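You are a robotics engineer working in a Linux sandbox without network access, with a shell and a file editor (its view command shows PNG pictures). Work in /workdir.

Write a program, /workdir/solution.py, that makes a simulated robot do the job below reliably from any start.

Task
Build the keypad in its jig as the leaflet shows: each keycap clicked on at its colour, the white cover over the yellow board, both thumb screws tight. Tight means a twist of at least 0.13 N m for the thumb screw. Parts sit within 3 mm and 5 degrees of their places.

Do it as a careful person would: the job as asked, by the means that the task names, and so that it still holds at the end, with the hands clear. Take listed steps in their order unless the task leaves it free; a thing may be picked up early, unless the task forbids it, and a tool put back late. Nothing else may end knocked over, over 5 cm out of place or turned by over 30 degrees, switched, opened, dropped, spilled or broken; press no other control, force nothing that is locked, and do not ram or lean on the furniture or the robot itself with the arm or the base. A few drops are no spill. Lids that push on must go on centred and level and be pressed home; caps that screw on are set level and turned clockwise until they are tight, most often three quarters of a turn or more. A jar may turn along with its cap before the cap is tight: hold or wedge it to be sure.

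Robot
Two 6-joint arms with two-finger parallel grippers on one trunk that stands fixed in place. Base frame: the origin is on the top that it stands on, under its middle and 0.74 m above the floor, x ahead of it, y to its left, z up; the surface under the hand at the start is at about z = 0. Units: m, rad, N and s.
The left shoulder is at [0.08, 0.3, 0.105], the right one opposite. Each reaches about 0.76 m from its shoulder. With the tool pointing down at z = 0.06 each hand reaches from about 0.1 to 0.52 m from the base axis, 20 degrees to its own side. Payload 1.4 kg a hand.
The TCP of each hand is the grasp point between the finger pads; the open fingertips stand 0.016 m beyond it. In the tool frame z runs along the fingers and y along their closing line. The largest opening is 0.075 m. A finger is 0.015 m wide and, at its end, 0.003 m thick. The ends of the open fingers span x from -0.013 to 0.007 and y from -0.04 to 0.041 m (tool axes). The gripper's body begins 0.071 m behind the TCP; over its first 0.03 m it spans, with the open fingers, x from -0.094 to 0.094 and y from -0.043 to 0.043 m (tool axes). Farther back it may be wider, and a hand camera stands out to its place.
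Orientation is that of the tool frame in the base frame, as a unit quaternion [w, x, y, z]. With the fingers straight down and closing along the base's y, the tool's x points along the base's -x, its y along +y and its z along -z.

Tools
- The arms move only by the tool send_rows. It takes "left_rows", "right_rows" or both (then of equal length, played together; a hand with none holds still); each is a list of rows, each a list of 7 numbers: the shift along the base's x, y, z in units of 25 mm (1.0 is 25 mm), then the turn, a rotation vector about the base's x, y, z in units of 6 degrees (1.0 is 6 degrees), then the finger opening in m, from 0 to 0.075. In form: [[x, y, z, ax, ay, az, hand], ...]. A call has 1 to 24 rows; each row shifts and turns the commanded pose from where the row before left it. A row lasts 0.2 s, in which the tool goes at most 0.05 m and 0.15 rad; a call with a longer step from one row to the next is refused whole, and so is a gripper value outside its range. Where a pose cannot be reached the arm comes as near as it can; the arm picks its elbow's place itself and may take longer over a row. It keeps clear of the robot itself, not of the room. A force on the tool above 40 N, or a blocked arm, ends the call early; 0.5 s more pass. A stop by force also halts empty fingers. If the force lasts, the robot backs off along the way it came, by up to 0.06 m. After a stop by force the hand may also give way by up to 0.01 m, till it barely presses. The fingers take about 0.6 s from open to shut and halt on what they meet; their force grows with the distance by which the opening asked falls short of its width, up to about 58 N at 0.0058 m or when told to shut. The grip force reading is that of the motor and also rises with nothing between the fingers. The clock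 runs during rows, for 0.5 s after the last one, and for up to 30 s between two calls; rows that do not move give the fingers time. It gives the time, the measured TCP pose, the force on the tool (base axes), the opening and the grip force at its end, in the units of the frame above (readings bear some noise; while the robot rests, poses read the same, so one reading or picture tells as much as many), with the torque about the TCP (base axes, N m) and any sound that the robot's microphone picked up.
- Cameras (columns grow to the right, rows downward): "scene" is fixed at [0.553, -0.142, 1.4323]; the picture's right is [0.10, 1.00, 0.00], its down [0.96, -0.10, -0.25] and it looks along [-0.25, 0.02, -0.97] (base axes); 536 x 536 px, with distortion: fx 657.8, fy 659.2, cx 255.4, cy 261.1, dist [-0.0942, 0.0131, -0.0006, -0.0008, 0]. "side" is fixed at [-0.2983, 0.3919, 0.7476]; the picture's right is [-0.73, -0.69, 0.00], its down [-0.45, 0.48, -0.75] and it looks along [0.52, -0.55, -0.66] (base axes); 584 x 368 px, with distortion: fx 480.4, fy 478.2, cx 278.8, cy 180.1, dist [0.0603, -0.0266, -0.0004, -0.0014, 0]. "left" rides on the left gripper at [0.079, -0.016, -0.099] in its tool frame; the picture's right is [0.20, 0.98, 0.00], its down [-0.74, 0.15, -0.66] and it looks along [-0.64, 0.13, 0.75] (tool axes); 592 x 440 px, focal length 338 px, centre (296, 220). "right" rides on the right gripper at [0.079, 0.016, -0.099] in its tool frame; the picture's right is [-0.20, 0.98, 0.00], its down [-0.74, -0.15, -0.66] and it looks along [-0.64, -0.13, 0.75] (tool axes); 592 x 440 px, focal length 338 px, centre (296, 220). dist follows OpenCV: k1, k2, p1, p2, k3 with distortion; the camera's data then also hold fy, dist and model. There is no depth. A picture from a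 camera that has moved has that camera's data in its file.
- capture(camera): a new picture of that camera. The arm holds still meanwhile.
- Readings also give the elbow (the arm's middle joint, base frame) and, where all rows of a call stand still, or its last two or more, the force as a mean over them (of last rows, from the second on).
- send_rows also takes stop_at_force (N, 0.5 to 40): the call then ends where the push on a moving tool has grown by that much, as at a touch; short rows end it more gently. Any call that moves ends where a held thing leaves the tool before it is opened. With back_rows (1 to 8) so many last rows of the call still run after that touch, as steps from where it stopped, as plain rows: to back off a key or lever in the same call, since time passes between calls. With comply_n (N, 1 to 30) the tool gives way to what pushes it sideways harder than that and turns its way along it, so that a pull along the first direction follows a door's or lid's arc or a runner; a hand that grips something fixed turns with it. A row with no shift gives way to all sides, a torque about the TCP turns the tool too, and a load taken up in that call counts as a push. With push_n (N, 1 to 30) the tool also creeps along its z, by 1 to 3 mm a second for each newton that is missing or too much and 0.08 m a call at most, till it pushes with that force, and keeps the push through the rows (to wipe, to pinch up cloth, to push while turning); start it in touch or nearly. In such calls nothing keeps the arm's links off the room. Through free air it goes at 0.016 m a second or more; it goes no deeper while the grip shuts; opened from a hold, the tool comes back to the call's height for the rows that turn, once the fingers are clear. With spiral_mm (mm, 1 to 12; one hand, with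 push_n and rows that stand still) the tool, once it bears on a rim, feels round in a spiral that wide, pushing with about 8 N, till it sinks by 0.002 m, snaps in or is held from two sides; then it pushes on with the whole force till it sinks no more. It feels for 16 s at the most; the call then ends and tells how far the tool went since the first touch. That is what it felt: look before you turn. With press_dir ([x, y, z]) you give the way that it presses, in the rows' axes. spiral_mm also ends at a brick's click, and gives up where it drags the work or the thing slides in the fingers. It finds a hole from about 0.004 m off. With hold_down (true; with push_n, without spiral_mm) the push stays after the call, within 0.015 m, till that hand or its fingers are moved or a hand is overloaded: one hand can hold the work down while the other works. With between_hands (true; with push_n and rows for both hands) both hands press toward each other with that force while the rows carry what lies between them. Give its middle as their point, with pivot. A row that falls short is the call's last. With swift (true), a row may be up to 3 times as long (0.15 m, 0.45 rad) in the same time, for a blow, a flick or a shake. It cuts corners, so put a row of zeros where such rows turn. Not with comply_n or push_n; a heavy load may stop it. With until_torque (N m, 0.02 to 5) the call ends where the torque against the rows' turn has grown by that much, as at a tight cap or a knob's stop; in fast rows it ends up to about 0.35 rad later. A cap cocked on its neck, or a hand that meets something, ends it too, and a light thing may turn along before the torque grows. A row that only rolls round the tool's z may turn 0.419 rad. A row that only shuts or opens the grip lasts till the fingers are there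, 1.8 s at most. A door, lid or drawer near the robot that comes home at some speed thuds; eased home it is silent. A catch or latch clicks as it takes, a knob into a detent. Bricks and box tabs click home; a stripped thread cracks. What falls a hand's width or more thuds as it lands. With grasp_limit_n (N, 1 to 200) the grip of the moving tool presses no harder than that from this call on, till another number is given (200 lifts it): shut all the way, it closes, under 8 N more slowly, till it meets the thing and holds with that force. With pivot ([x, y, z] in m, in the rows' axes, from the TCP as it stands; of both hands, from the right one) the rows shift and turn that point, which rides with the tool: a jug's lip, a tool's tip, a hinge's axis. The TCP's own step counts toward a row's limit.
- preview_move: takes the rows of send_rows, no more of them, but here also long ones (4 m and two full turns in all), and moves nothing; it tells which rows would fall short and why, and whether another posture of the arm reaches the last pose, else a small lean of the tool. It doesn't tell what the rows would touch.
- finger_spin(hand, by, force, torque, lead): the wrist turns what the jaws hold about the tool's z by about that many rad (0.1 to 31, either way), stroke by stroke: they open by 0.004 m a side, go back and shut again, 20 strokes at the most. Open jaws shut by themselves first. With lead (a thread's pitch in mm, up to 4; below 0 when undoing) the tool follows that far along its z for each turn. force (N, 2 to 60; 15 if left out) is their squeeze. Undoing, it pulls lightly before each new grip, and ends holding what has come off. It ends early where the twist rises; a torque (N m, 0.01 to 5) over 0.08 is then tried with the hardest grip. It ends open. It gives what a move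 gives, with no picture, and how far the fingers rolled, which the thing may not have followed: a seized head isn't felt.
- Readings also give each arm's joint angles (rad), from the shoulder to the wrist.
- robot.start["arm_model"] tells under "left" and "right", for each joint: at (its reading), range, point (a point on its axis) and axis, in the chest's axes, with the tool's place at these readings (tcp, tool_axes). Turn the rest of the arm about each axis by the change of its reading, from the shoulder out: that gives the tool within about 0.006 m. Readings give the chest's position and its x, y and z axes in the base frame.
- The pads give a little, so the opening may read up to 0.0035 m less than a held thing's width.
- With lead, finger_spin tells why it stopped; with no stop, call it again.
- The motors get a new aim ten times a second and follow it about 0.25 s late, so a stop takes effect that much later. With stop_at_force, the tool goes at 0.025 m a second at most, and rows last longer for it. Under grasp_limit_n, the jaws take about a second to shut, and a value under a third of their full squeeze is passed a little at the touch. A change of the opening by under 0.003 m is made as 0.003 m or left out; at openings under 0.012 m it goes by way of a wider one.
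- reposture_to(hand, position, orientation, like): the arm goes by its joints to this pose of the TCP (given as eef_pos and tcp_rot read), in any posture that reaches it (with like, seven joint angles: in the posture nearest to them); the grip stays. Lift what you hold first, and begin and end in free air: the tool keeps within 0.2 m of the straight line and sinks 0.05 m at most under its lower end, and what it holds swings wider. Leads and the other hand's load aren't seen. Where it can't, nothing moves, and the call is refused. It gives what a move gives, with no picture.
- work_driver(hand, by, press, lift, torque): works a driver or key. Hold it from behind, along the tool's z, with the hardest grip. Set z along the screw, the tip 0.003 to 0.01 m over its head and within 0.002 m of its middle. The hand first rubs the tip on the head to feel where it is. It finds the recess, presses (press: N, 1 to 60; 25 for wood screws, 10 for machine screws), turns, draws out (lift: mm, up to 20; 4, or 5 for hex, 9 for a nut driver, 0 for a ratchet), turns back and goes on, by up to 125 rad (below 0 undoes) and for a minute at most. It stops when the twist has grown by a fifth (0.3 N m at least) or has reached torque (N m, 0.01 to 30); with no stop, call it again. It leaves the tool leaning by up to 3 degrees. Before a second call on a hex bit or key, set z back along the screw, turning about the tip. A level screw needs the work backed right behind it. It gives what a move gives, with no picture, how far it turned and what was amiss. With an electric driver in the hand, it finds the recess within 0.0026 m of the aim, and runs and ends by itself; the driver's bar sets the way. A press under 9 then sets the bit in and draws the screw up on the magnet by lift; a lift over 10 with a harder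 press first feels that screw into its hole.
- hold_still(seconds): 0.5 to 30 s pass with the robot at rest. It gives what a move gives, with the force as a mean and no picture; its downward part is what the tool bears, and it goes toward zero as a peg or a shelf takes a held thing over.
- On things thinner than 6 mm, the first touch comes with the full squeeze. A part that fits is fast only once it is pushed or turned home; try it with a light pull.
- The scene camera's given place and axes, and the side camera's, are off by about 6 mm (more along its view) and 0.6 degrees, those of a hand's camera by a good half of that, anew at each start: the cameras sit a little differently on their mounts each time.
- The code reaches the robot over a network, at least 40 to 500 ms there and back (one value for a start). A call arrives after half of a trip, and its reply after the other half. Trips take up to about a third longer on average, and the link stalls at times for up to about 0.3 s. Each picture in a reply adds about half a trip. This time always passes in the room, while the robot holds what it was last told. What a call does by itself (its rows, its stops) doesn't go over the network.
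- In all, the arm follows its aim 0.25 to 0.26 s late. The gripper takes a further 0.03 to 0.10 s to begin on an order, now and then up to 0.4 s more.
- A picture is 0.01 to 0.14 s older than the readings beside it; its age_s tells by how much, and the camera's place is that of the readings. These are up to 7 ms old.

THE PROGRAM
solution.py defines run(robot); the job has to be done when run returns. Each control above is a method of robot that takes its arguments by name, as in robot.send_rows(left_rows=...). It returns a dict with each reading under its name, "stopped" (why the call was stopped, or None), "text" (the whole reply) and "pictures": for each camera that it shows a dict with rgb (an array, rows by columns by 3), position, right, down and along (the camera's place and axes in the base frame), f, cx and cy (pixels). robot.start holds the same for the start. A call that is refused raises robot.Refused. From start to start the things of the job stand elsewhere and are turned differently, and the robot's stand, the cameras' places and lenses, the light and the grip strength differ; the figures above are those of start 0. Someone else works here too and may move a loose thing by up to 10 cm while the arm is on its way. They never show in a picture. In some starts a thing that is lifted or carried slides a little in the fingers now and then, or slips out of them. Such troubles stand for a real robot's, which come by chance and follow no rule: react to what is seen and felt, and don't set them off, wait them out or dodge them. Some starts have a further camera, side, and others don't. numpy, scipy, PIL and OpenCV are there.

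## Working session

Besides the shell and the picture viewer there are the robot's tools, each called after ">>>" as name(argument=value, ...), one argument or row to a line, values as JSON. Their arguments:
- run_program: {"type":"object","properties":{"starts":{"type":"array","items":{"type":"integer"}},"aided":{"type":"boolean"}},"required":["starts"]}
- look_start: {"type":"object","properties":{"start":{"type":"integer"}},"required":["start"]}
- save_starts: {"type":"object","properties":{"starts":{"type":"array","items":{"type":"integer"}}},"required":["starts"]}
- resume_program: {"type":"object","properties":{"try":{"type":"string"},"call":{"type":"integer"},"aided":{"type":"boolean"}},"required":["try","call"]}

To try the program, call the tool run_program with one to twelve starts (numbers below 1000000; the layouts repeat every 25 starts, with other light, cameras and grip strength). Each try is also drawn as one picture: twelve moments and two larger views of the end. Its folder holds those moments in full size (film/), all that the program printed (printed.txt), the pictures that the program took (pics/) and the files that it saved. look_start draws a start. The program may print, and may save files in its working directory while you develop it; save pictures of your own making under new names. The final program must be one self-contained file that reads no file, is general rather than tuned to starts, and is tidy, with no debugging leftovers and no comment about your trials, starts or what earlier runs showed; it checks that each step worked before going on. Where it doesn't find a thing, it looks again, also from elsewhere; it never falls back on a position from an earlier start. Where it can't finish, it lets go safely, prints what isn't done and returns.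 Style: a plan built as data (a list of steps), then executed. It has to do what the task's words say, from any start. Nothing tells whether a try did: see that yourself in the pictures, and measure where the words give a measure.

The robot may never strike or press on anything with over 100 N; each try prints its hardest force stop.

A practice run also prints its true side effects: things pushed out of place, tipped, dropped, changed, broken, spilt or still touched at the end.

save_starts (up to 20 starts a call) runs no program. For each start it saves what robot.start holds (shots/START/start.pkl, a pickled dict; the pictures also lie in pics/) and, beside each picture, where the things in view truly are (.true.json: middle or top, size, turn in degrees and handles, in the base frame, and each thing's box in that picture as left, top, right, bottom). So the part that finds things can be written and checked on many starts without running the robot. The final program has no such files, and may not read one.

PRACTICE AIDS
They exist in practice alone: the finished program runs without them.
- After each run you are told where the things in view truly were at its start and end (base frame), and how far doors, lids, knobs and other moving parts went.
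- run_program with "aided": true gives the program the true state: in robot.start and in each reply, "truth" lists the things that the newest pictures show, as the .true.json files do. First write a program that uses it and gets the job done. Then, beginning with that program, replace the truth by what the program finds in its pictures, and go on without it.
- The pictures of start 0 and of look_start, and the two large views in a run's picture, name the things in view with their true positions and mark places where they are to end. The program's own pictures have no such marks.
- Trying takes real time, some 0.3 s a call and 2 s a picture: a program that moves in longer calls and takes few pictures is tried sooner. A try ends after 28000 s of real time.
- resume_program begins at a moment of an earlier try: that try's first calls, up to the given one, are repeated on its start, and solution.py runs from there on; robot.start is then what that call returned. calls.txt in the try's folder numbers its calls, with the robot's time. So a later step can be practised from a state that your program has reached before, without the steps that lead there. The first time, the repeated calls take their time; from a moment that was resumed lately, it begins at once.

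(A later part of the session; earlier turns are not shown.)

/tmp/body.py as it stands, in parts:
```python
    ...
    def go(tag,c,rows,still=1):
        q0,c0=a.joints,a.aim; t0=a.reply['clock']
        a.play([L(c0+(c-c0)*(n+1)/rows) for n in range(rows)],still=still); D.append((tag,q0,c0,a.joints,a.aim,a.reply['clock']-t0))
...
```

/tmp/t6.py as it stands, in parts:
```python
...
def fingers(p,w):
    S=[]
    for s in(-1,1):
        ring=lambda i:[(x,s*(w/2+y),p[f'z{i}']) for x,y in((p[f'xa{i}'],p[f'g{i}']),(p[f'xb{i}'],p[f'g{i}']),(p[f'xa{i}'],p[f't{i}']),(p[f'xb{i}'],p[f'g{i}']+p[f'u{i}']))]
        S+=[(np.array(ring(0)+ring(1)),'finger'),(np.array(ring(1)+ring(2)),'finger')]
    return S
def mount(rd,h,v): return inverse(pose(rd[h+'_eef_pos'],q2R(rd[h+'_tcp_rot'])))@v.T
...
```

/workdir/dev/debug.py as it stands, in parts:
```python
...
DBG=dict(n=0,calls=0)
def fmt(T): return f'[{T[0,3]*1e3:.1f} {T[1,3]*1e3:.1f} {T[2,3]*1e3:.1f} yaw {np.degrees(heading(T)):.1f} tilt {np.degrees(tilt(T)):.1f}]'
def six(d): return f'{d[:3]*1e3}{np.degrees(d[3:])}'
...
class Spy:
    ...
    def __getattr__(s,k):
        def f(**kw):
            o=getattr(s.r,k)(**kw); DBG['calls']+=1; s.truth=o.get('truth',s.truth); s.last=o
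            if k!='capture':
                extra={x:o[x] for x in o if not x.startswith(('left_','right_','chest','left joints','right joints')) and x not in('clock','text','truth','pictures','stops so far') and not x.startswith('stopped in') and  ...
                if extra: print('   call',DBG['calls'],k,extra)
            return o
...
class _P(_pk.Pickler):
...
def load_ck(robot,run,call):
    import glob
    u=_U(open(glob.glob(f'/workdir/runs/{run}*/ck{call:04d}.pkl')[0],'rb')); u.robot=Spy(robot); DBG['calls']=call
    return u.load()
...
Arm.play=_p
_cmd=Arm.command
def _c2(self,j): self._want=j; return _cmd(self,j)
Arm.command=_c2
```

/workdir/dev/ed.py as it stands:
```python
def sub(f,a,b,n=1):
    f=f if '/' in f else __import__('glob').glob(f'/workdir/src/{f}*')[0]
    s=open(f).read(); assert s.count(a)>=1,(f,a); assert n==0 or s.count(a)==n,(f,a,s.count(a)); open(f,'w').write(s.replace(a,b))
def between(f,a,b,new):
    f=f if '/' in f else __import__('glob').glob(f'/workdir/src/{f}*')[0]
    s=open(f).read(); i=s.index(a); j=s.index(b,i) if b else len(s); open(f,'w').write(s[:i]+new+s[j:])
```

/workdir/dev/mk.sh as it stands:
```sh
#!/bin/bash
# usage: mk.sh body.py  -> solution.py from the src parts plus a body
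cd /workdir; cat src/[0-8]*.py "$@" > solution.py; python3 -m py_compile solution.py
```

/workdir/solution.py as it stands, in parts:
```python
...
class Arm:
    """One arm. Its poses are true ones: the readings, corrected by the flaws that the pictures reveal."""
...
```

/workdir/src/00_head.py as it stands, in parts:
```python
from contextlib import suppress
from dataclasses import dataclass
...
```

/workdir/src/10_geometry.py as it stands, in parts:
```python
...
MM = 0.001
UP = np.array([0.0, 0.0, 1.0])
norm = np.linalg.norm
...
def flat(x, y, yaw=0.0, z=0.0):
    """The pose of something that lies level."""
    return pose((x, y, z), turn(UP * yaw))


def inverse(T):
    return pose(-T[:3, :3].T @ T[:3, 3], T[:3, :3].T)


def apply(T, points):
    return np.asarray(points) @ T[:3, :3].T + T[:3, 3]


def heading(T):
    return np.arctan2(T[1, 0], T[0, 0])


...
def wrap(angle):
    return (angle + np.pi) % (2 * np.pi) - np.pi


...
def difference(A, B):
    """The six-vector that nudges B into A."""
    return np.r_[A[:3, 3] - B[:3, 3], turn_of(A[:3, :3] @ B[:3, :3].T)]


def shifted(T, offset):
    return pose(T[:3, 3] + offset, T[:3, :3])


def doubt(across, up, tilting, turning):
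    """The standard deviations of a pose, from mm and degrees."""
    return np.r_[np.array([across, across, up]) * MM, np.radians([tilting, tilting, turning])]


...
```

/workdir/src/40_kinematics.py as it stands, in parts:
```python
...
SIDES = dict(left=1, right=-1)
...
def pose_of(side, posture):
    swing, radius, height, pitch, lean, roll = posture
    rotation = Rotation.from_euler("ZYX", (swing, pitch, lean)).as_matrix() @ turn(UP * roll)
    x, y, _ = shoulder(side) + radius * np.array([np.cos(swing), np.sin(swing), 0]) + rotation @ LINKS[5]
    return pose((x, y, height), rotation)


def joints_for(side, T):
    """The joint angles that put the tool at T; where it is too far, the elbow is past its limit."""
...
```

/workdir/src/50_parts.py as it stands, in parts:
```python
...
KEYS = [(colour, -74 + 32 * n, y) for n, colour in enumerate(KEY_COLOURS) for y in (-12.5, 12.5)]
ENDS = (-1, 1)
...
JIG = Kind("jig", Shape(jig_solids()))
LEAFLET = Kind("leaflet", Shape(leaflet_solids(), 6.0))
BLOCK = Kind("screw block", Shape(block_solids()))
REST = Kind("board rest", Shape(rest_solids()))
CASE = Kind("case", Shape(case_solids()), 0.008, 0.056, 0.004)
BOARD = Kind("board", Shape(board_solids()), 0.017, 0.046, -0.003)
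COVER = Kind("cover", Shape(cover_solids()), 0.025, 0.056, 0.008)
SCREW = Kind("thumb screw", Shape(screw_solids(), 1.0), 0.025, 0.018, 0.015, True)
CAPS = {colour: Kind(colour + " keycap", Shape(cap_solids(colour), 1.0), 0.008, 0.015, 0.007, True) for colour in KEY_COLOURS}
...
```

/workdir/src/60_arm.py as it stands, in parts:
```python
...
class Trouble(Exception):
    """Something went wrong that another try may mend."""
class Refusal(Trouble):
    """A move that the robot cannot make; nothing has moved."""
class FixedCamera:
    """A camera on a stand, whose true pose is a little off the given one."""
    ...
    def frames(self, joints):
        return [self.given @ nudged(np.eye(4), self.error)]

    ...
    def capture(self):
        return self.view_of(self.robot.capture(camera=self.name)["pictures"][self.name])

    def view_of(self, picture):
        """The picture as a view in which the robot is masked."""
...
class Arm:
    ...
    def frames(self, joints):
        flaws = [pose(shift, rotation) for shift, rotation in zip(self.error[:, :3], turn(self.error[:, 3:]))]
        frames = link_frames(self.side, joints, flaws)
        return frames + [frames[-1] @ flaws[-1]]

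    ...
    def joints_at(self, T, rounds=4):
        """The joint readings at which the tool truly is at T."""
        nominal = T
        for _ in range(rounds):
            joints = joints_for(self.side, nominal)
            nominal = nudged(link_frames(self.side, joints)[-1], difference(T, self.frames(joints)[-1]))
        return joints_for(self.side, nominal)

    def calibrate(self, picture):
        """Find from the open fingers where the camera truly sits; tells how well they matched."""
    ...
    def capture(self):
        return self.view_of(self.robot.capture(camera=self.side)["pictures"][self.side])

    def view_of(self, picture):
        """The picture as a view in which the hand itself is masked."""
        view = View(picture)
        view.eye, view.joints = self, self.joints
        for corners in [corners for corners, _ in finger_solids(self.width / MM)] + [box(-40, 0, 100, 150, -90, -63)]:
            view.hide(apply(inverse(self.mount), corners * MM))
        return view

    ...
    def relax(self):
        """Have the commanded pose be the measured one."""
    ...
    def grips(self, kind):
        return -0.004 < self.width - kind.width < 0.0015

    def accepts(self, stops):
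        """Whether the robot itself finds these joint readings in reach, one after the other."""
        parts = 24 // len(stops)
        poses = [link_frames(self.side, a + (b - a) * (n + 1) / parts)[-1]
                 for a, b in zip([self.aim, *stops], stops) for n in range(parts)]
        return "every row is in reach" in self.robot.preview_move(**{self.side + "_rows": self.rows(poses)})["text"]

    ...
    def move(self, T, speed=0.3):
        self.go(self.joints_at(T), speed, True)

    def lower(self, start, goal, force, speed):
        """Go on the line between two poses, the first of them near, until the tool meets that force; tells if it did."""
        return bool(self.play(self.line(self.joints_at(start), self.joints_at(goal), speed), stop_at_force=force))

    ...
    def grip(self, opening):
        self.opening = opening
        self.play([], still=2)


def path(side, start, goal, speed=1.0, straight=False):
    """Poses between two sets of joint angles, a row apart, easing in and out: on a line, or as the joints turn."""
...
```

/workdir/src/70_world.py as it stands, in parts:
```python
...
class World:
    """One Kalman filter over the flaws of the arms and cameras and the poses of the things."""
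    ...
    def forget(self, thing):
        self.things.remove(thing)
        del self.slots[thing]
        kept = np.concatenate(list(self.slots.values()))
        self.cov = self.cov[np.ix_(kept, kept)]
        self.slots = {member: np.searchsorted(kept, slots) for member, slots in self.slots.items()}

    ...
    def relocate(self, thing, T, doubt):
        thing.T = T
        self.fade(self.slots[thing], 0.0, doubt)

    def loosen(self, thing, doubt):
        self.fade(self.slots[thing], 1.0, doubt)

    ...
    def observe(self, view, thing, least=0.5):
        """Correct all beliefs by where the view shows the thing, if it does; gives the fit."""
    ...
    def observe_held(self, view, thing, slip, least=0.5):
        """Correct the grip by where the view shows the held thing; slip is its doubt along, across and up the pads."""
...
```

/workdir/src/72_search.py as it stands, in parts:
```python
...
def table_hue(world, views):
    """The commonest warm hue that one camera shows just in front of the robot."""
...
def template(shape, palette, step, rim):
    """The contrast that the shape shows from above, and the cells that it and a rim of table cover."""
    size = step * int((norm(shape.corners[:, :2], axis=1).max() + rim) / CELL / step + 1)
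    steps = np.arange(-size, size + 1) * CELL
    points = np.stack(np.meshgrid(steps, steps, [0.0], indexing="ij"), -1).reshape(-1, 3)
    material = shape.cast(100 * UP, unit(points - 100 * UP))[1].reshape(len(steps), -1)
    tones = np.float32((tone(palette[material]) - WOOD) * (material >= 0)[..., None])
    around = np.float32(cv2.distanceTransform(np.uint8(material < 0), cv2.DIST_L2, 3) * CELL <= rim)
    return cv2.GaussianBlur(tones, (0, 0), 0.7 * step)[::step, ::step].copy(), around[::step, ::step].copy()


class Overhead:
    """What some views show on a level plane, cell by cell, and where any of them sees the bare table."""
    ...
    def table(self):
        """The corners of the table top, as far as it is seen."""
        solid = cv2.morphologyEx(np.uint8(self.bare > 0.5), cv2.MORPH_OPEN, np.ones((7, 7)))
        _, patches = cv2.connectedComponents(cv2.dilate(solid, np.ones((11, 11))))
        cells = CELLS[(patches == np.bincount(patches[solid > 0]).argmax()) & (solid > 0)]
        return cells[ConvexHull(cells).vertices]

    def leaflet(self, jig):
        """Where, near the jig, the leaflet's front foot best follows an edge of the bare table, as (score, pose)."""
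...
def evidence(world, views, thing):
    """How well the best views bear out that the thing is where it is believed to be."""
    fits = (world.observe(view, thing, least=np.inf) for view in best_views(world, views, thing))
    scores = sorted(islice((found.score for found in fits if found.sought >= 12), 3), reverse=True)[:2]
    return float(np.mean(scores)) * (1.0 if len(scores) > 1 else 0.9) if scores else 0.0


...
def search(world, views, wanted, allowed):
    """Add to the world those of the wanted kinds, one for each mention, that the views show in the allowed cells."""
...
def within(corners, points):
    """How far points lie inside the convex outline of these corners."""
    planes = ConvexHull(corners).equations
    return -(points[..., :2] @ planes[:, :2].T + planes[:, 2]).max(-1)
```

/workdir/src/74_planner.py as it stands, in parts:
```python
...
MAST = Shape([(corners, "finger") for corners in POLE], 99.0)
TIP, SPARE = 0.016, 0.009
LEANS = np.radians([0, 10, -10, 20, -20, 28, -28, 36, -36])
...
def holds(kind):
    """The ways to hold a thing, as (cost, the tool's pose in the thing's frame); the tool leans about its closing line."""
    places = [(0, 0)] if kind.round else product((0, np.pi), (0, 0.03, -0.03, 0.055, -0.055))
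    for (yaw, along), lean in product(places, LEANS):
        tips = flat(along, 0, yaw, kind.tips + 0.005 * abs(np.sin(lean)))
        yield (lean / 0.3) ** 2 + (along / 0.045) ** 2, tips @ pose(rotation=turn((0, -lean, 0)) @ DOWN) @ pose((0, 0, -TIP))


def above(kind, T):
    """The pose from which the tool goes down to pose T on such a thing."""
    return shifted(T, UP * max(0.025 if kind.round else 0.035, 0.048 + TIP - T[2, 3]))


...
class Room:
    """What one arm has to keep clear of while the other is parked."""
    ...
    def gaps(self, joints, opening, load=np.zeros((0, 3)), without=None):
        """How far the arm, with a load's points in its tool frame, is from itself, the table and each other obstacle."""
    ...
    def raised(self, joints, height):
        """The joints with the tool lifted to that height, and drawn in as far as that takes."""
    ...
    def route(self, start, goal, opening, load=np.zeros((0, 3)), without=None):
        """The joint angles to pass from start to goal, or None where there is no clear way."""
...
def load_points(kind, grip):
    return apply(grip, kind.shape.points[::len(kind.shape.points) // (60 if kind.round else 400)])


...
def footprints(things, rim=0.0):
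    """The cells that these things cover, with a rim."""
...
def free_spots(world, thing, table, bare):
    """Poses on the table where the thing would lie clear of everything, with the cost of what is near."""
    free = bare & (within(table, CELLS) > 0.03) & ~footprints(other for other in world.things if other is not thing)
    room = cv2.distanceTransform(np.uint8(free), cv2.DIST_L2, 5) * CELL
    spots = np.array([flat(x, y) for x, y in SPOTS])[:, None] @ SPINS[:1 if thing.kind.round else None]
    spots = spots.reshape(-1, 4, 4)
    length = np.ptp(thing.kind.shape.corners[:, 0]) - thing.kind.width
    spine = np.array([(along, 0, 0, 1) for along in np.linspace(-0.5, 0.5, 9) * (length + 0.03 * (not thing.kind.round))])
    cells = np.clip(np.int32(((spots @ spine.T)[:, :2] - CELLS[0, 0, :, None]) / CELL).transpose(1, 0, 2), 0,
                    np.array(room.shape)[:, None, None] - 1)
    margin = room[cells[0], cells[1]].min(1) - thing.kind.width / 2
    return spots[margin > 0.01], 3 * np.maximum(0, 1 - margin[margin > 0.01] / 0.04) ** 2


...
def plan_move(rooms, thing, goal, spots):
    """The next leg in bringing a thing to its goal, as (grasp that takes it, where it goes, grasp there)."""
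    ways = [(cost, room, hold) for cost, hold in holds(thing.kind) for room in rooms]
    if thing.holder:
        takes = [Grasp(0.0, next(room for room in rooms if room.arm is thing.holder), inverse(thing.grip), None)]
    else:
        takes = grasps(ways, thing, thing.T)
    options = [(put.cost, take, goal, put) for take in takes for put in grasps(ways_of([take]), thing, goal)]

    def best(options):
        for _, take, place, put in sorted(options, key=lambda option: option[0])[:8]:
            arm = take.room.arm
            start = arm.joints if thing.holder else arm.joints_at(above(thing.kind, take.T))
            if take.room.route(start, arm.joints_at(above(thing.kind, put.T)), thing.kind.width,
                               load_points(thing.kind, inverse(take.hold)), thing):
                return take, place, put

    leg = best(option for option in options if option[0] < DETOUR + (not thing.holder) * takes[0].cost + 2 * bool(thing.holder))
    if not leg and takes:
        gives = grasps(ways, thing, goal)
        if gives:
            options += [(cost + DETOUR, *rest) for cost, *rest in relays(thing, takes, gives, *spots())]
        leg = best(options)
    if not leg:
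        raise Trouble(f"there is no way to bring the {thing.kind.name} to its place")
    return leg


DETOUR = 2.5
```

```bash
cd /workdir && cat > src/80_job.py <<'E'


# ---------------------------------------------------------------- the job

SLIP = np.r_[0.001, 0.0003, 0.0003, np.radians([0.3, 1.0, 0.3])]
NARROW, TOUCH = 0.004, 8
PARTS = [CASE, BOARD, COVER, SCREW, SCREW] + [CAPS[colour] for colour, _, _ in KEYS]
RINGS = [(0.2, 0.15, 0.0), (0.22, 0.1, 0.25), (0.3, 0.15, 0.0)]
PECKS = np.array([(0, 0), (0, 0), (1, 0), (-1, 0), (0, 1), (0, -1), (0, 0), (2, 0), (-2, 0), (1, 1.5), (-1, -1.5),
                  (1, -1.5), (-1, 1.5)]) * MM


@dataclass
class Site:
    """Where a part goes on its base, how far above that it sticks if it misses the way in, and the push that seats it."""
    base: Kind
    at: np.ndarray
    ledge: float = 0.0
    force: float = TOUCH


def lookout(arm, swing, radius=0.19, height=0.15, pitch=0.0):
    """Joint readings for looking at the table; the swing, in degrees, counts outward."""
    return joints_for(arm.side, pose_of(arm.side, (np.radians(swing) * SIDES[arm.side], radius, height, np.pi + pitch, 0, 0)))


def misfit(thing, T):
    """How far the thing's ends are from where pose T puts them: across, and up."""
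    ends = [(0.0 if thing.kind.round else 0.09 * end, 0, 0) for end in ENDS]
    offsets = apply(thing.place, ends) - apply(T, ends)
    return norm(offsets[:, :2], axis=1).max(), offsets[:, 2].max()


class Job:
    def __init__(self, robot):
        self.robot = robot
        self.arms = [Arm(robot, side) for side in SIDES]
        self.overview = FixedCamera(robot, "scene", self.arms)
        self.world = World([*self.arms, self.overview])
        self.table, self.bare, self.unsure = None, None, False
        self.bulk = np.vstack([apply(T, BULK[n].corners)[:, :2] for arm in self.arms
                               for n, T in enumerate(arm.frames(arm.joints)) if n in BULK] + [(-0.25, -0.3), (-0.25, 0.3)])

    def place(self, site):
        return self.world.of(site.base)[0].T @ site.at

    # ------------------------------------------------ getting about

    def room(self, arm):
        """Beyond the table's edge there may be a wall, except behind the robot and where it stood at the start."""
        return Room(self.world, arm, self.other(arm), np.vstack([self.table, self.bulk]))

    def other(self, arm):
        return self.arms[arm is self.arms[0]]

    def travel(self, arm, joints, then=()):
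        """Go to these joint readings by a clear way, if the robot can also go on to the readings in then."""
        self.park(self.other(arm))
        load = [load_points(arm.held.kind, arm.held.grip), arm.held] if arm.held else []
        stops = self.room(arm).route(arm.joints, joints, max(arm.opening, arm.width), *load)
        if not stops or not arm.accepts([*stops, *then]):
            arm.refused += then
            raise Refusal(f"the {arm.side} arm has no clear way")
        arm.away = True
        for stop in stops:
            arm.go(stop)

    def park(self, arm):
        if arm.away:
            self.travel(arm, arm.parked)
            arm.away = False

    def approach(self, arm, kind, T):
        """Go to above tool pose T."""
        self.travel(arm, arm.joints_at(above(kind, T)), [arm.joints_at(T)])

    # ------------------------------------------------ looking

    def survey(self):
        """Look over the table with both hands, find the jig and the parts, and park the arms."""
        world, pictures = self.world, self.robot.start["pictures"]
        views = [self.overview.view_of(pictures["scene"])]
        for arm in self.arms:
            arm.calibrate(pictures[arm.side])
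            views.append(arm.view_of(pictures[arm.side]))
        for arm in self.arms:
            arm.opening = NARROW
            arm.go(lookout(arm, np.degrees(arm.joints[0]) * SIDES[arm.side]))
        for arm in self.arms:
            for swing, radius in ((-82, 0.21), (-58, 0.19), (-30, 0.19), (0, 0.19)):
                arm.go(lookout(arm, swing, radius))
                views.append(arm.capture())
            arm.parked = arm.joints
        for eye in (*self.arms, self.overview):
            eye.hue = table_hue(world, [view for view in views if view.eye is eye])
        self.table = Overhead(world, views, 0).table()
        for arm in self.arms:
            for swing in range(10, 60, 10):
                if self.room(arm).gaps(lookout(arm, swing), 0.03).min() < 0.012:
                    break
                arm.parked = lookout(arm, swing)
            arm.go(arm.parked)
            views.append(arm.capture())
        views.append(self.overview.capture())
        self.table = Overhead(world, views, 0).table()
        if search(world, views, [JIG], within(self.table, CELLS) > 0.02):
            raise Trouble("the jig is not to be seen")
        overhead = Overhead(world, views, 0)
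        self.table = overhead.table()
        world.add(LEAFLET, overhead.leaflet(world.of(JIG)[0])[1], doubt(5, 0.2, 0.05, 1))
        if not self.take_stock(views):
            self.seek(RINGS[1:], views)
        return True

    def missing(self):
        return list((Counter(PARTS) - Counter(thing.kind for thing in self.world.things)).elements())

    def take_stock(self, views):
        """Find the missing parts in these views, and the free table; tells whether all parts are accounted for."""
        world, missing = self.world, self.missing()
        large = [kind for kind in missing if not kind.round] + [BLOCK] * (SCREW in missing and not world.of(BLOCK))
        for wanted in (large, [kind for kind in missing if kind.round]):
            search(world, views, wanted, within(self.table, CELLS) > 0.02)
        for board in world.of(BOARD) * (BOARD in missing):
            world.add(REST, flat(*board.T[:2, 3], heading(board.T)), doubt(1, 0.2, 0.05, 1))
        self.bare = (Overhead(world, views, 0).bare > 0.6) | footprints(world.things, 0.02)
        return not self.missing()

    def seek(self, rings=RINGS, views=()):
        """Look over the table again, from more and more places, until all loose things are accounted for."""
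        world, views = self.world, list(views)
        for ring in rings:
            for arm in self.arms:
                arm.opening = 0.0 if arm.held else NARROW
                for joints in (lookout(arm, swing, *ring) for swing in (-82, -56, -28, 0, 25, 50)):
                    if self.room(arm).gaps(joints, 0.03).min() > 0.012:
                        with suppress(Refusal):
                            self.travel(arm, joints)
                            views.append(arm.capture())
                self.park(arm)
            views.append(self.overview.capture())
            for thing in [thing for thing in world.things if thing.kind in (*PARTS, BLOCK) and not (thing.fitted or thing.holder)]:
                if evidence(world, views, thing) < 0.5:
                    world.forget(thing)
            if self.take_stock(views):
                break
        self.unsure = False

    def look(self, arm):
        """Correct the beliefs about the held thing and those near the hand by a new picture; tells which were seen."""
        world, view, seen = self.world, arm.capture(), []
        if arm.held and any(world.observe_held(view, arm.held, SLIP * more, least).score >= least
                            for more, least in ((1, 0.5), (4, 0.7), (10, 0.7))):
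            seen.append(arm.held)
        for thing in sorted(world.things, key=lambda thing: -thing.kind.shape.radius):
            near = norm(thing.T[:3, 3] - arm.T[:3, 3]) < 0.12 + thing.kind.shape.radius
            plain = thing.kind not in (LEAFLET, REST) and not (thing.fitted and thing.kind in CAPS.values())
            if near and plain and not thing.holder and world.observe(view, thing).score > 0.5:
                seen.append(thing)
        return seen

    def lose(self, thing):
        self.world.forget(thing)
        self.unsure = True

    # ------------------------------------------------ handling

    def pick(self, thing, grasp):
        arm, kind, hold = grasp.room.arm, thing.kind, inverse(thing.T) @ grasp.T
        roomy = grasp.room.gaps(arm.joints_at(grasp.T), kind.width + WIDE, without=thing).min() > 0.005
        arm.opening = kind.width + (WIDE if roomy else SPARE)
        self.approach(arm, kind, grasp.T)
        for _ in range(2):
            self.world.loosen(thing, doubt(1.5, 0, 0, 0 if kind.round else 0.7))
            if thing not in self.look(arm):
                self.lose(thing)
                raise Trouble(f"the {kind.name} is not where it was")
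            if norm(difference(above(kind, thing.T @ hold), arm.T)[:2]) < 0.004:
                break
            arm.move(above(kind, thing.T @ hold))
        T = thing.T @ hold
        if arm.lower(above(kind, T), T, TOUCH, 0.12) and arm.T[2, 3] > T[2, 3] + 0.003:
            self.unsure = True
            raise Trouble(f"the fingers met something on the way to the {kind.name}")
        if norm(difference(T, arm.T)[:3]) > 0.002:
            arm.move(T)
        arm.grip(0.0)
        if not arm.grips(kind):
            arm.grip(kind.width + SPARE)
            raise Trouble(f"the fingers missed the {kind.name}")
        thing.holder, arm.held, thing.grip = arm, thing, inverse(arm.T) @ thing.T
        thing.grip[1, 3] = 0
        arm.move(above(kind, arm.T), 0.2)
        if thing not in self.look(arm):
            arm.lower(arm.T, shifted(T, -0.005 * UP), TOUCH, 0.08)
            self.let_go(arm)
            raise Trouble(f"the {kind.name} is not seen in the fingers")

    def put(self, thing, site, grasp):
        """Bring the held thing down on the site, feeling for the way in until it is seated, and let go."""
        arm, kind = thing.holder, thing.kind
        spin = inverse(self.place(site)) @ grasp.T @ thing.grip
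        lead_in = site.ledge + 0.003

        def over(height, aside=(0, 0)):
            T = self.place(site) @ spin @ inverse(thing.grip)
            return shifted(T, UP * height + aside[0] * np.cross(T[:3, 1], UP) + aside[1] * T[:3, 1])

        self.approach(arm, kind, grasp.T)
        self.look(arm)
        for aside in PECKS:
            for _ in range(3 * bool(site.ledge)):
                arm.move(over(lead_in), 0.2)
                self.world.loosen(self.world.of(site.base)[0], doubt(0.1, 0, 0, 0.03) * (site.base is not JIG))
                self.look(arm)
                if misfit(thing, self.place(site))[0] < 0.002:
                    break
            if not site.ledge:
                arm.move(over(0.008), 0.2)
            arm.heard = ""
            if not arm.lower(over(lead_in, aside), over(-0.004 - site.force / 1500, aside), site.force, 0.03):
                arm.relax()
            if self.seated(thing, site):
                return self.let_go(arm)
        raise Trouble(f"the {kind.name} does not go home")

    def seated(self, thing, site):
        """Whether the held thing has gone home; where a small one has not, the touch tells how it sits in the fingers."""
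        arm = thing.holder
        if not thing.kind.round:
            self.look(arm)
        height = misfit(thing, self.place(site))[1]
        if not site.ledge:
            if height > 0.01:
                self.unsure = True
                raise Trouble(f"something lies where the {thing.kind.name} was to be set down")
            return True
        if "snap" in arm.heard if thing.kind in CAPS.values() else height < site.ledge / 2.5:
            return True
        if thing.kind.round:
            sight = thing.grip[:3, 3] - arm.mount[:3, 3]
            thing.grip = shifted(thing.grip, sight * np.clip((site.ledge - height) / (arm.T[2, :3] @ sight), -0.04, 0.04))
        return False

    def let_go(self, arm):
        thing, place = arm.held, arm.held.place
        thing.holder = arm.held = None
        arm.grip(thing.kind.width + SPARE)
        self.world.relocate(thing, flat(*place[:2, 3], heading(place), place[2, 3]),
                            doubt(1, 1, 0.3, 0.01 if thing.kind.round else 0.5))
        arm.move(above(thing.kind, arm.T), 0.2)

    def rest(self, thing, T):
        """Take it that the thing lies at the height of pose T."""
        self.world.relocate(thing, flat(*thing.T[:2, 3], heading(thing.T), T[2, 3]),
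                            doubt(0.7, 0.2, 0.05, 0.01 if thing.kind.round else 0.3))

    def fit(self, kind, site):
        """Do the next leg in bringing a loose part of this kind to its site; tells whether it is seated there."""
        world = self.world
        if self.unsure or all(thing.fitted for thing in world.of(kind)):
            self.seek()
        goal, loose = self.place(site), [thing for thing in world.of(kind) if not thing.fitted]
        if not loose:
            raise Trouble(f"no {kind.name} is to be seen")
        thing = min(loose, key=lambda thing: (not thing.holder, norm(thing.T[:3, 3] - goal[:3, 3])))
        take, place, put = plan_move([self.room(arm) for arm in self.arms], thing, goal,
                                     lambda: free_spots(world, thing, self.table, self.bare))
        arm = take.room.arm
        if not thing.holder:
            self.pick(thing, take)
        elif place is not goal:
            self.put(thing, Site(JIG, inverse(world.of(JIG)[0].T) @ place), put)
            self.rest(thing, place)
        elif kind in CAPS.values():
            self.put(thing, site, put)
            thing.T, thing.fitted = self.place(site), True
        else:
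            self.put(thing, site, put)
            self.look(arm)
            across, up = misfit(thing, self.place(site))
            if across < 0.0025 and up < 0.0025:
                self.rest(thing, self.place(site))
                thing.fitted = True
        return thing.fitted

    def stroke_range(self, screw):
        """The arm, and the poses of its tool, for the longest clear clockwise stroke on the screw."""
        strokes = []
        for room in map(self.room, self.arms):
            poses = screw.T @ SPINS @ shifted(next(holds(SCREW))[1], UP * 0.002)
            rolls = joints_for(room.arm.side, poses)[:, 5]
            run = []
            for n in np.argsort(rolls):
                cost = room.cost(screw, poses[n], 0.034) if -1.3 < rolls[n] < 1.45 else np.inf
                run = (run + [(cost, poses[n])])[-11:] if cost < 6 else []
                if len(run) > 2:
                    strokes.append((np.mean([cost for cost, _ in run]) + 30 / len(run), room.arm, [T for _, T in run]))
        if not strokes:
            raise Trouble("there is no room to turn the thumb screw")
        return min(strokes, key=lambda stroke: stroke[0])[1:]

    def tighten(self, kind, site):
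        """Turn the screw at this site, stroke by stroke, until two strokes running end at the full twist."""
        screw = min(self.world.of(kind), key=lambda thing: norm(thing.T[:3, 3] - self.place(site)[:3, 3]))
        arm, poses = self.stroke_range(screw)
        hold = inverse(flat(*screw.T[:2, 3], 0, screw.T[2, 3])) @ poses[0]
        angle = (len(poses) - 1) * 2 * np.pi / len(SPINS)

        def over():
            return flat(*screw.T[:2, 3], 0, self.place(site)[2, 3]) @ hold

        arm.opening = 0.034
        self.approach(arm, kind, over())
        self.look(arm)
        if arm.lower(above(kind, over()), over(), TOUCH, 0.12) and arm.T[2, 3] > over()[2, 3] + 0.003:
            raise Trouble("the fingers met something on the way to the thumb screw")
        tight = 0
        for stroke in range(int(60 / angle)):
            if stroke % 4 == 0:
                self.world.loosen(screw, doubt(0.2, 0.7, 0, 0))
                self.look(arm)
            if norm(difference(over(), arm.T)[:3]) > 0.0012:
                arm.move(over())
            tight = tight + 1 if "twist" in (arm.spin(angle) or "") else 0
            arm.opening = 0.034
            if tight == 2:
                break
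            arm.move(over(), 1.0)
        arm.grip(0.034)
        arm.move(above(kind, arm.T))
        self.world.loosen(screw, doubt(0.2, 0.7, 0, 0))
        self.look(arm)
        return tight == 2

    def clear(self):
        for arm in self.arms:
            self.park(arm)
        return True

    def recover(self):
        """After trouble: note what has been dropped, and lift the hands out of the work."""
        for arm in self.arms:
            if arm.held and not arm.grips(arm.held.kind):
                self.lose(arm.held)
                arm.held = None
            height = arm.T[2, 3]
            if arm.away and height < 0.08:
                with suppress(Trouble):
                    arm.go(self.room(arm).raised(arm.joints, min(height + 0.035, 0.085)), 0.2, True)


# Each step: what it is, the skill that does it, and the skill's arguments.
HOLES = {"first": -0.106, "second": 0.106}
PLAN = [
    ("find the parts", Job.survey, ()),
    ("set the case into the jig", Job.fit, (CASE, Site(JIG, flat(0, 0, 0, 0.008), 0.008, 14))),
    ("set the board onto its pins", Job.fit, (BOARD, Site(CASE, flat(0, 0, 0, 0.018), 0.0055, 9))),
    *((f"click on a {colour} keycap", Job.fit, (CAPS[colour], Site(BOARD, flat(x * MM, y * MM, 0, 0.0056), 0.0048, 18)))
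      for colour, x, y in KEYS),
    ("put on the cover", Job.fit, (COVER, Site(CASE, flat(0, 0, 0, 0.012), 0.0066, 10))),
    *((f"put in the {name} thumb screw", Job.fit, (SCREW, Site(COVER, flat(x, 0, 0, 0.0165), 0.0065)))
      for name, x in HOLES.items()),
    *((f"tighten the {name} thumb screw", Job.tighten, (SCREW, Site(COVER, flat(x, 0, 0, 0.013))))
      for name, x in HOLES.items()),
    ("take the hands away", Job.clear, ()),
]
E
cat > /tmp/e2.py <<'E'
import sys; sys.path.insert(0,'dev')
from ed import *
sub('00','from contextlib','from collections import Counter\nfrom contextlib')
sub('74','TIP, SPARE = 0.016, 0.009','TIP, SPARE, WIDE = 0.016, 0.009, 0.016\nDETOUR = 2.5')
sub('74','    return leg\n\n\nDETOUR = 2.5\n','    return leg\n')
sub('72','int((norm(shape.corners[:, :2], axis=1).max() + rim)','int((shape.span + rim)')
sub('74','for other in world.things if other is not thing)','for other in world.things if other is not thing and not other.holder)')
sub('dev/debug.py' if False else '/workdir/dev/debug.py','''_cmd=Arm.command
def _c2(self,j): self._want=j; return _cmd(self,j)
Arm.command=_c2''','''_cmd=Arm.line
def _c2(self,a,j,*r,**k): self._want=j; return _cmd(self,a,j,*r,**k)
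Arm.line=_c2''')
E
python3 /tmp/e2.py
cat > dev/trace.py <<'E'
# ---- dev only: tracing of the job
def log(*a):
    with open('log.txt','a') as f: print(f'{DBG["calls"]:4d}',*a,file=f)
def _spy_get(s,k):
    def f(**kw):
        try: o=getattr(s.r,k)(**kw)
        except s.Refused as e: DBG['calls']+=1; log('   REFUSED',k,e); raise
        DBG['calls']+=1; s.last=o
        if k=='capture': s.truth=o.get('truth')
        if k=='preview_move':
            if 'every row' not in o['text']: log('   preview',o['text'][:300].replace('\n',' / '))
        elif k!='capture':
            DBG['clock']=o['clock']
            extra={x:o[x] for x in o if not x.startswith(('left_','right_','chest','left joints','right joints')) and x not in('clock','text','truth','pictures','stops so far') and not x.startswith('stopped in') and o[x] is not None}
            if extra: log('   call',k,extra)
        return o
    return f
Spy.__getattr__=_spy_get
def _wrapm(cls,name,before=None,after=None):
    f=getattr(cls,name)
    def g(self,*a,**k):
        if before: before(self,*a,**k)
        r=f(self,*a,**k)
        if after: after(self,r,*a,**k)
        return r
    g.__name__=name; setattr(cls,name,g)
SC=[]
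def _oa(self,r,view,thing,*a,**k):
    if r.sought: SC.append(f'{thing.kind.name[:5]}{"*" if thing.holder else ""} {r.score:.2f}')
_wrapm(World,'observe',None,_oa); _wrapm(World,'observe_held',None,_oa)
def _true(job,thing):
    tr=job.robot.truth
    if not tr: return
    tr=tr['things'] if isinstance(tr,dict) else tr
    key={'case':'keypad case','board':'keypad board','cover':'keypad cover'}.get(thing.kind.name,thing.kind.name)
    c=[t for t in tr if key in t['name']]
    if not c: return
    t=min(c,key=lambda t:norm(np.array(t['centre'])-thing.place[:3,3]))
    y=np.radians(t['yaw']); y=y if thing.kind.round or abs(wrap(y-heading(thing.place)))<1.6 else y+np.pi
    T=flat(*t['centre'][:2],y,t['centre'][2]-t['size'][2]/2)
    return (T@flat(-0.0065,0) if thing.kind is CASE else T),t['tilt']
def _off(job):
    t=DBG.get('thing'); s=DBG.get('site'); P=job.place(s)
    return six(difference(t.place,P@flat(0,0,heading(t.place)-heading(P) if t.kind.round else 0)))
def _la(self,r,arm,*a,**k):
    t=DBG.get('thing'); s=DBG.get('site'); x=''
    if t is not None and s is not None:
        x='off '+_off(self)
        if s.base is not JIG and self.world.of(s.base):
            a,b=_true(self,t),_true(self,self.world.of(s.base)[0])
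            if a and b: x+=f' TRUE {(a[0][:3,3]-(b[0]@s.at)[:3,3])*1e3} tilt {a[1]},{b[1]}'
    elif t is not None:
        a=_true(self,t); x=fmt(t.place)+(f' TRUE {fmt(a[0])} {a[1]}' if a else '')
    log('   look',' '.join(SC),x); SC.clear()
_wrapm(Job,'look',lambda s,*a,**k:SC.clear(),_la)
def _pb(self,thing,grasp):
    DBG['thing']=thing; DBG['site']=None
    log(' pick',thing.kind.name,fmt(thing.T),grasp.room.arm.side,f'cost {grasp.cost:.1f} lean {np.degrees(np.arcsin(grasp.T[2,0])):.0f}')
def _pa(self,r,thing,grasp): log('   grip',six(difference(thing.grip,inverse(inverse(thing.T)@grasp.T))),thing.holder.width)
_wrapm(Job,'pick',_pb,_pa)
def _qb(self,thing,site,grasp):
    DBG['thing']=thing; DBG['site']=site; log(' put',thing.kind.name,fmt(self.place(site)),site.ledge,f'cost {grasp.cost:.1f} tool x {grasp.T[:3,0].round(2).tolist()}')
_wrapm(Job,'put',_qb)
_wrapm(Job,'seated',lambda s,t,site: log('   contact',_off(s),t.holder.force),lambda s,r,t,site: log('   SEATED' if r else '   MISSED',t.kind.name,site.ledge))
_wrapm(Arm,'lower',None,lambda s,r,a,b,*x: r or log('   lowered',six(difference(s.T,b)),s.force))
def _tb(self,kind,site):
    DBG['site']=site; DBG['thing']=min(self.world.of(kind),key=lambda t:norm(t.T[:3,3]-self.place(site)[:3,3]))
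_wrapm(Job,'tighten',_tb)
_wrapm(Arm,'spin',lambda s,a: log('   spin from',(s.T[:3,3]-DBG['thing'].T[:3,3])*1e3,f'{s.side} by {a:.2f} q6 {s.joints[5]:.2f}'),lambda s,r,a: log('   spin to',(s.T[:3,3]-DBG['thing'].T[:3,3])*1e3,s.width,f'q6 {s.joints[5]:.2f}'))
_wrapm(Job,'take_stock',None,lambda s,r,v: log('STOCK missing',[k.name for k in s.missing()],*[f'\n      {t.kind.name} {fmt(t.T)}' for t in s.world.things if not t.fitted]))
_wrapm(Job,'seek',lambda s,*a: DBG.update(quiet=True),lambda s,*a: DBG.update(quiet=False))
_wrapm(World,'forget',lambda s,t: DBG.get('quiet') or log('   forget',t.kind.name))
_wrapm(Room,'route',None,lambda s,r,*a,**k: (r is None or len(r)>3) and log('   route',r and len(r)))
_ge=gland_evidence
def gland_evidence(*a):
    r=_ge(*a); log('   gland',round(r,3)); return r
E
cat > dev/run1.py <<'E'
def run(robot):
    import traceback,resource
    job=Job(Spy(robot)); first=0
    RES=None
    if RES: job,first=load_ck(robot,*RES)
    for n,(name,skill,args) in list(enumerate(PLAN))[first:]:
        t0=_time.process_time(); log('STEP',name); DBG['quiet']=n==0; done=False; troubles=0
        try:
            for k in range(16):
                try:
                    done=getattr(job,skill.__name__)(*args)
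                    if done: break
                except Trouble as e:
                    log('TROUBLE',e); troubles+=1
                    if troubles>3: break
                    job.recover()
        except Exception as e: log(traceback.format_exc())
        if not done: print('FAILED',name); break
        with open(f'ck{DBG["calls"]:04d}.pkl','wb') as f: _P(f).dump((job,n+1))
        log('CK',f'cpu {_time.process_time()-t0:.0f} clock {DBG["clock"]}')
    print('calls',DBG['calls'],'cpu',int(_time.process_time()),'MB',resource.getrusage(0).ru_maxrss//1000)
E
dev/mk.sh dev/debug.py dev/trace.py dev/run1.py; cat dev/tp.py
```

```text
import sys,time; sys.path.insert(0,'/workdir/dev')
from maps import *
class FA(Arm):
    def __init__(s,side,err): s.side,s.error,s.held,s.refused=side,err,None,[]; s.joints=s.parked=joints_for(side,pose_of(side,(0,.19,.15,np.pi,0,0)))
def f(T): return f'({T[0,3]*1e3:.0f},{T[1,3]*1e3:.0f},{np.degrees(heading(T)):.0f})'
def g(gr,T):
    h=inverse(T)@gr.T; tip=apply(h,(0,0,TIP))
    return f'{gr.room.arm.side[0].upper()} c{gr.cost:.1f} l{np.degrees(np.arcsin(gr.T[2,0])):.0f} o{tip[0]*1e3:.0f}'
for n in [int(a) for a in sys.argv[1:] if a.isdigit()]:
    th,err,bare,table=pickle.load(open(f'/workdir/dev/worlds/{n+25}.pkl','rb'))
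    arms=[FA(h,err[h]) for h in SIDES]; w=World([])
    for name,T in th: w.add(KINDS[name],T,doubt(1,1,1,1))
    if w.of(BOARD): w.add(REST,shifted(w.of(BOARD)[0].T,-UP*0.013),doubt(1,1,1,1))
    walls=np.vstack([table,[(-.25,.3),(-.25,-.3)]])
    bare=cv2.morphologyEx(np.uint8(bare),cv2.MORPH_CLOSE,np.ones((3,3)))>0
    for a,o in (arms,arms[::-1]):
        for sw in range(50,-1,-10):
            a.parked=a.joints=joints_for(a.side,pose_of(a.side,(np.radians(sw)*SIDES[a.side],.19,.15,np.pi,0,0)))
            if Room(w,a,o,walls).gaps(a.parked,0.03).min()>0.012: break
    steps=[(CASE,JIG,flat(0,0,0,.008)),(BOARD,CASE,flat(0,0,0,.018))]+[(CAPS[c],BOARD,flat(x*MM,y*MM,0,.0056)) for c,x,y in KEYS]+[(COVER,CASE,flat(0,0,0,.012))]+[(SCREW,COVER,flat(.106*e,0,0,.0165)) for e in ENDS]
    done=set(); out=[]; t0=time.time(); holes=[w.of(COVER)[0]] if w.of(COVER) else []
    for kind,base,at in steps:
        if not w.of(base): out.append('NO '+base.name); continue
        goal=w.of(base)[0].T@at; loose=[t for t in w.of(kind) if t not in done]
        if not loose: out.append('NO '+kind.name); continue
        t=min(loose,key=lambda t:norm(t.T[:3,3]-goal[:3,3])); s=kind.name[:5]+':'
        def spots():
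            if kind is SCREW:
                S=[w.of(COVER)[0].T@flat(.106*e,0,0,.0165) for e in ENDS]+[b.T@flat(.022*e,0,0,.004) for b in w.of(BLOCK) for e in ENDS]
                S=[T for T in S if all(norm(T[:2,3]-o.T[:2,3])>0.01 for o in w.of(SCREW))]
                a,c=free_spots(w,t,table,bare); return np.concatenate([S,a]),np.r_[np.zeros(len(S)),c+4]
            return free_spots(w,t,table,bare)
        for leg in range(3):
            t1=time.time()
            try: take,place,put=plan_move([Room(w,a,o,walls) for a,o in (arms,arms[::-1])],t,goal,spots)
            except Trouble as e: s+=' FAIL'+f(t.T); break
            s+=f' {g(take,t.T)}>{put.cost:.1f}'+('' if place is goal else f(place))+(f' [{time.time()-t1:.0f}s]' if time.time()-t1>3 else ''); 
            if not kind.round or 1:
                m=np.zeros(bare.shape,np.uint8); cv2.fillConvexPoly(m,cv2.convexHull(np.int32((apply(t.T,kind.shape.corners)[:,1::-1]-CELLS[0,0,::-1])/CELL)),1); bare|=cv2.dilate(m,np.ones((15,15)))>0
            t.T=place
            if place is goal: break
        t.T=goal; done.add(t); out.append(s.replace(' l0','').replace(' l-0','').replace(' o0','').replace(' o-0',''))
    print(n,f'{time.time()-t0:.0f}s park',[round(np.degrees(a.parked[0])) for a in arms],' | '.join(out),flush=True)
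```

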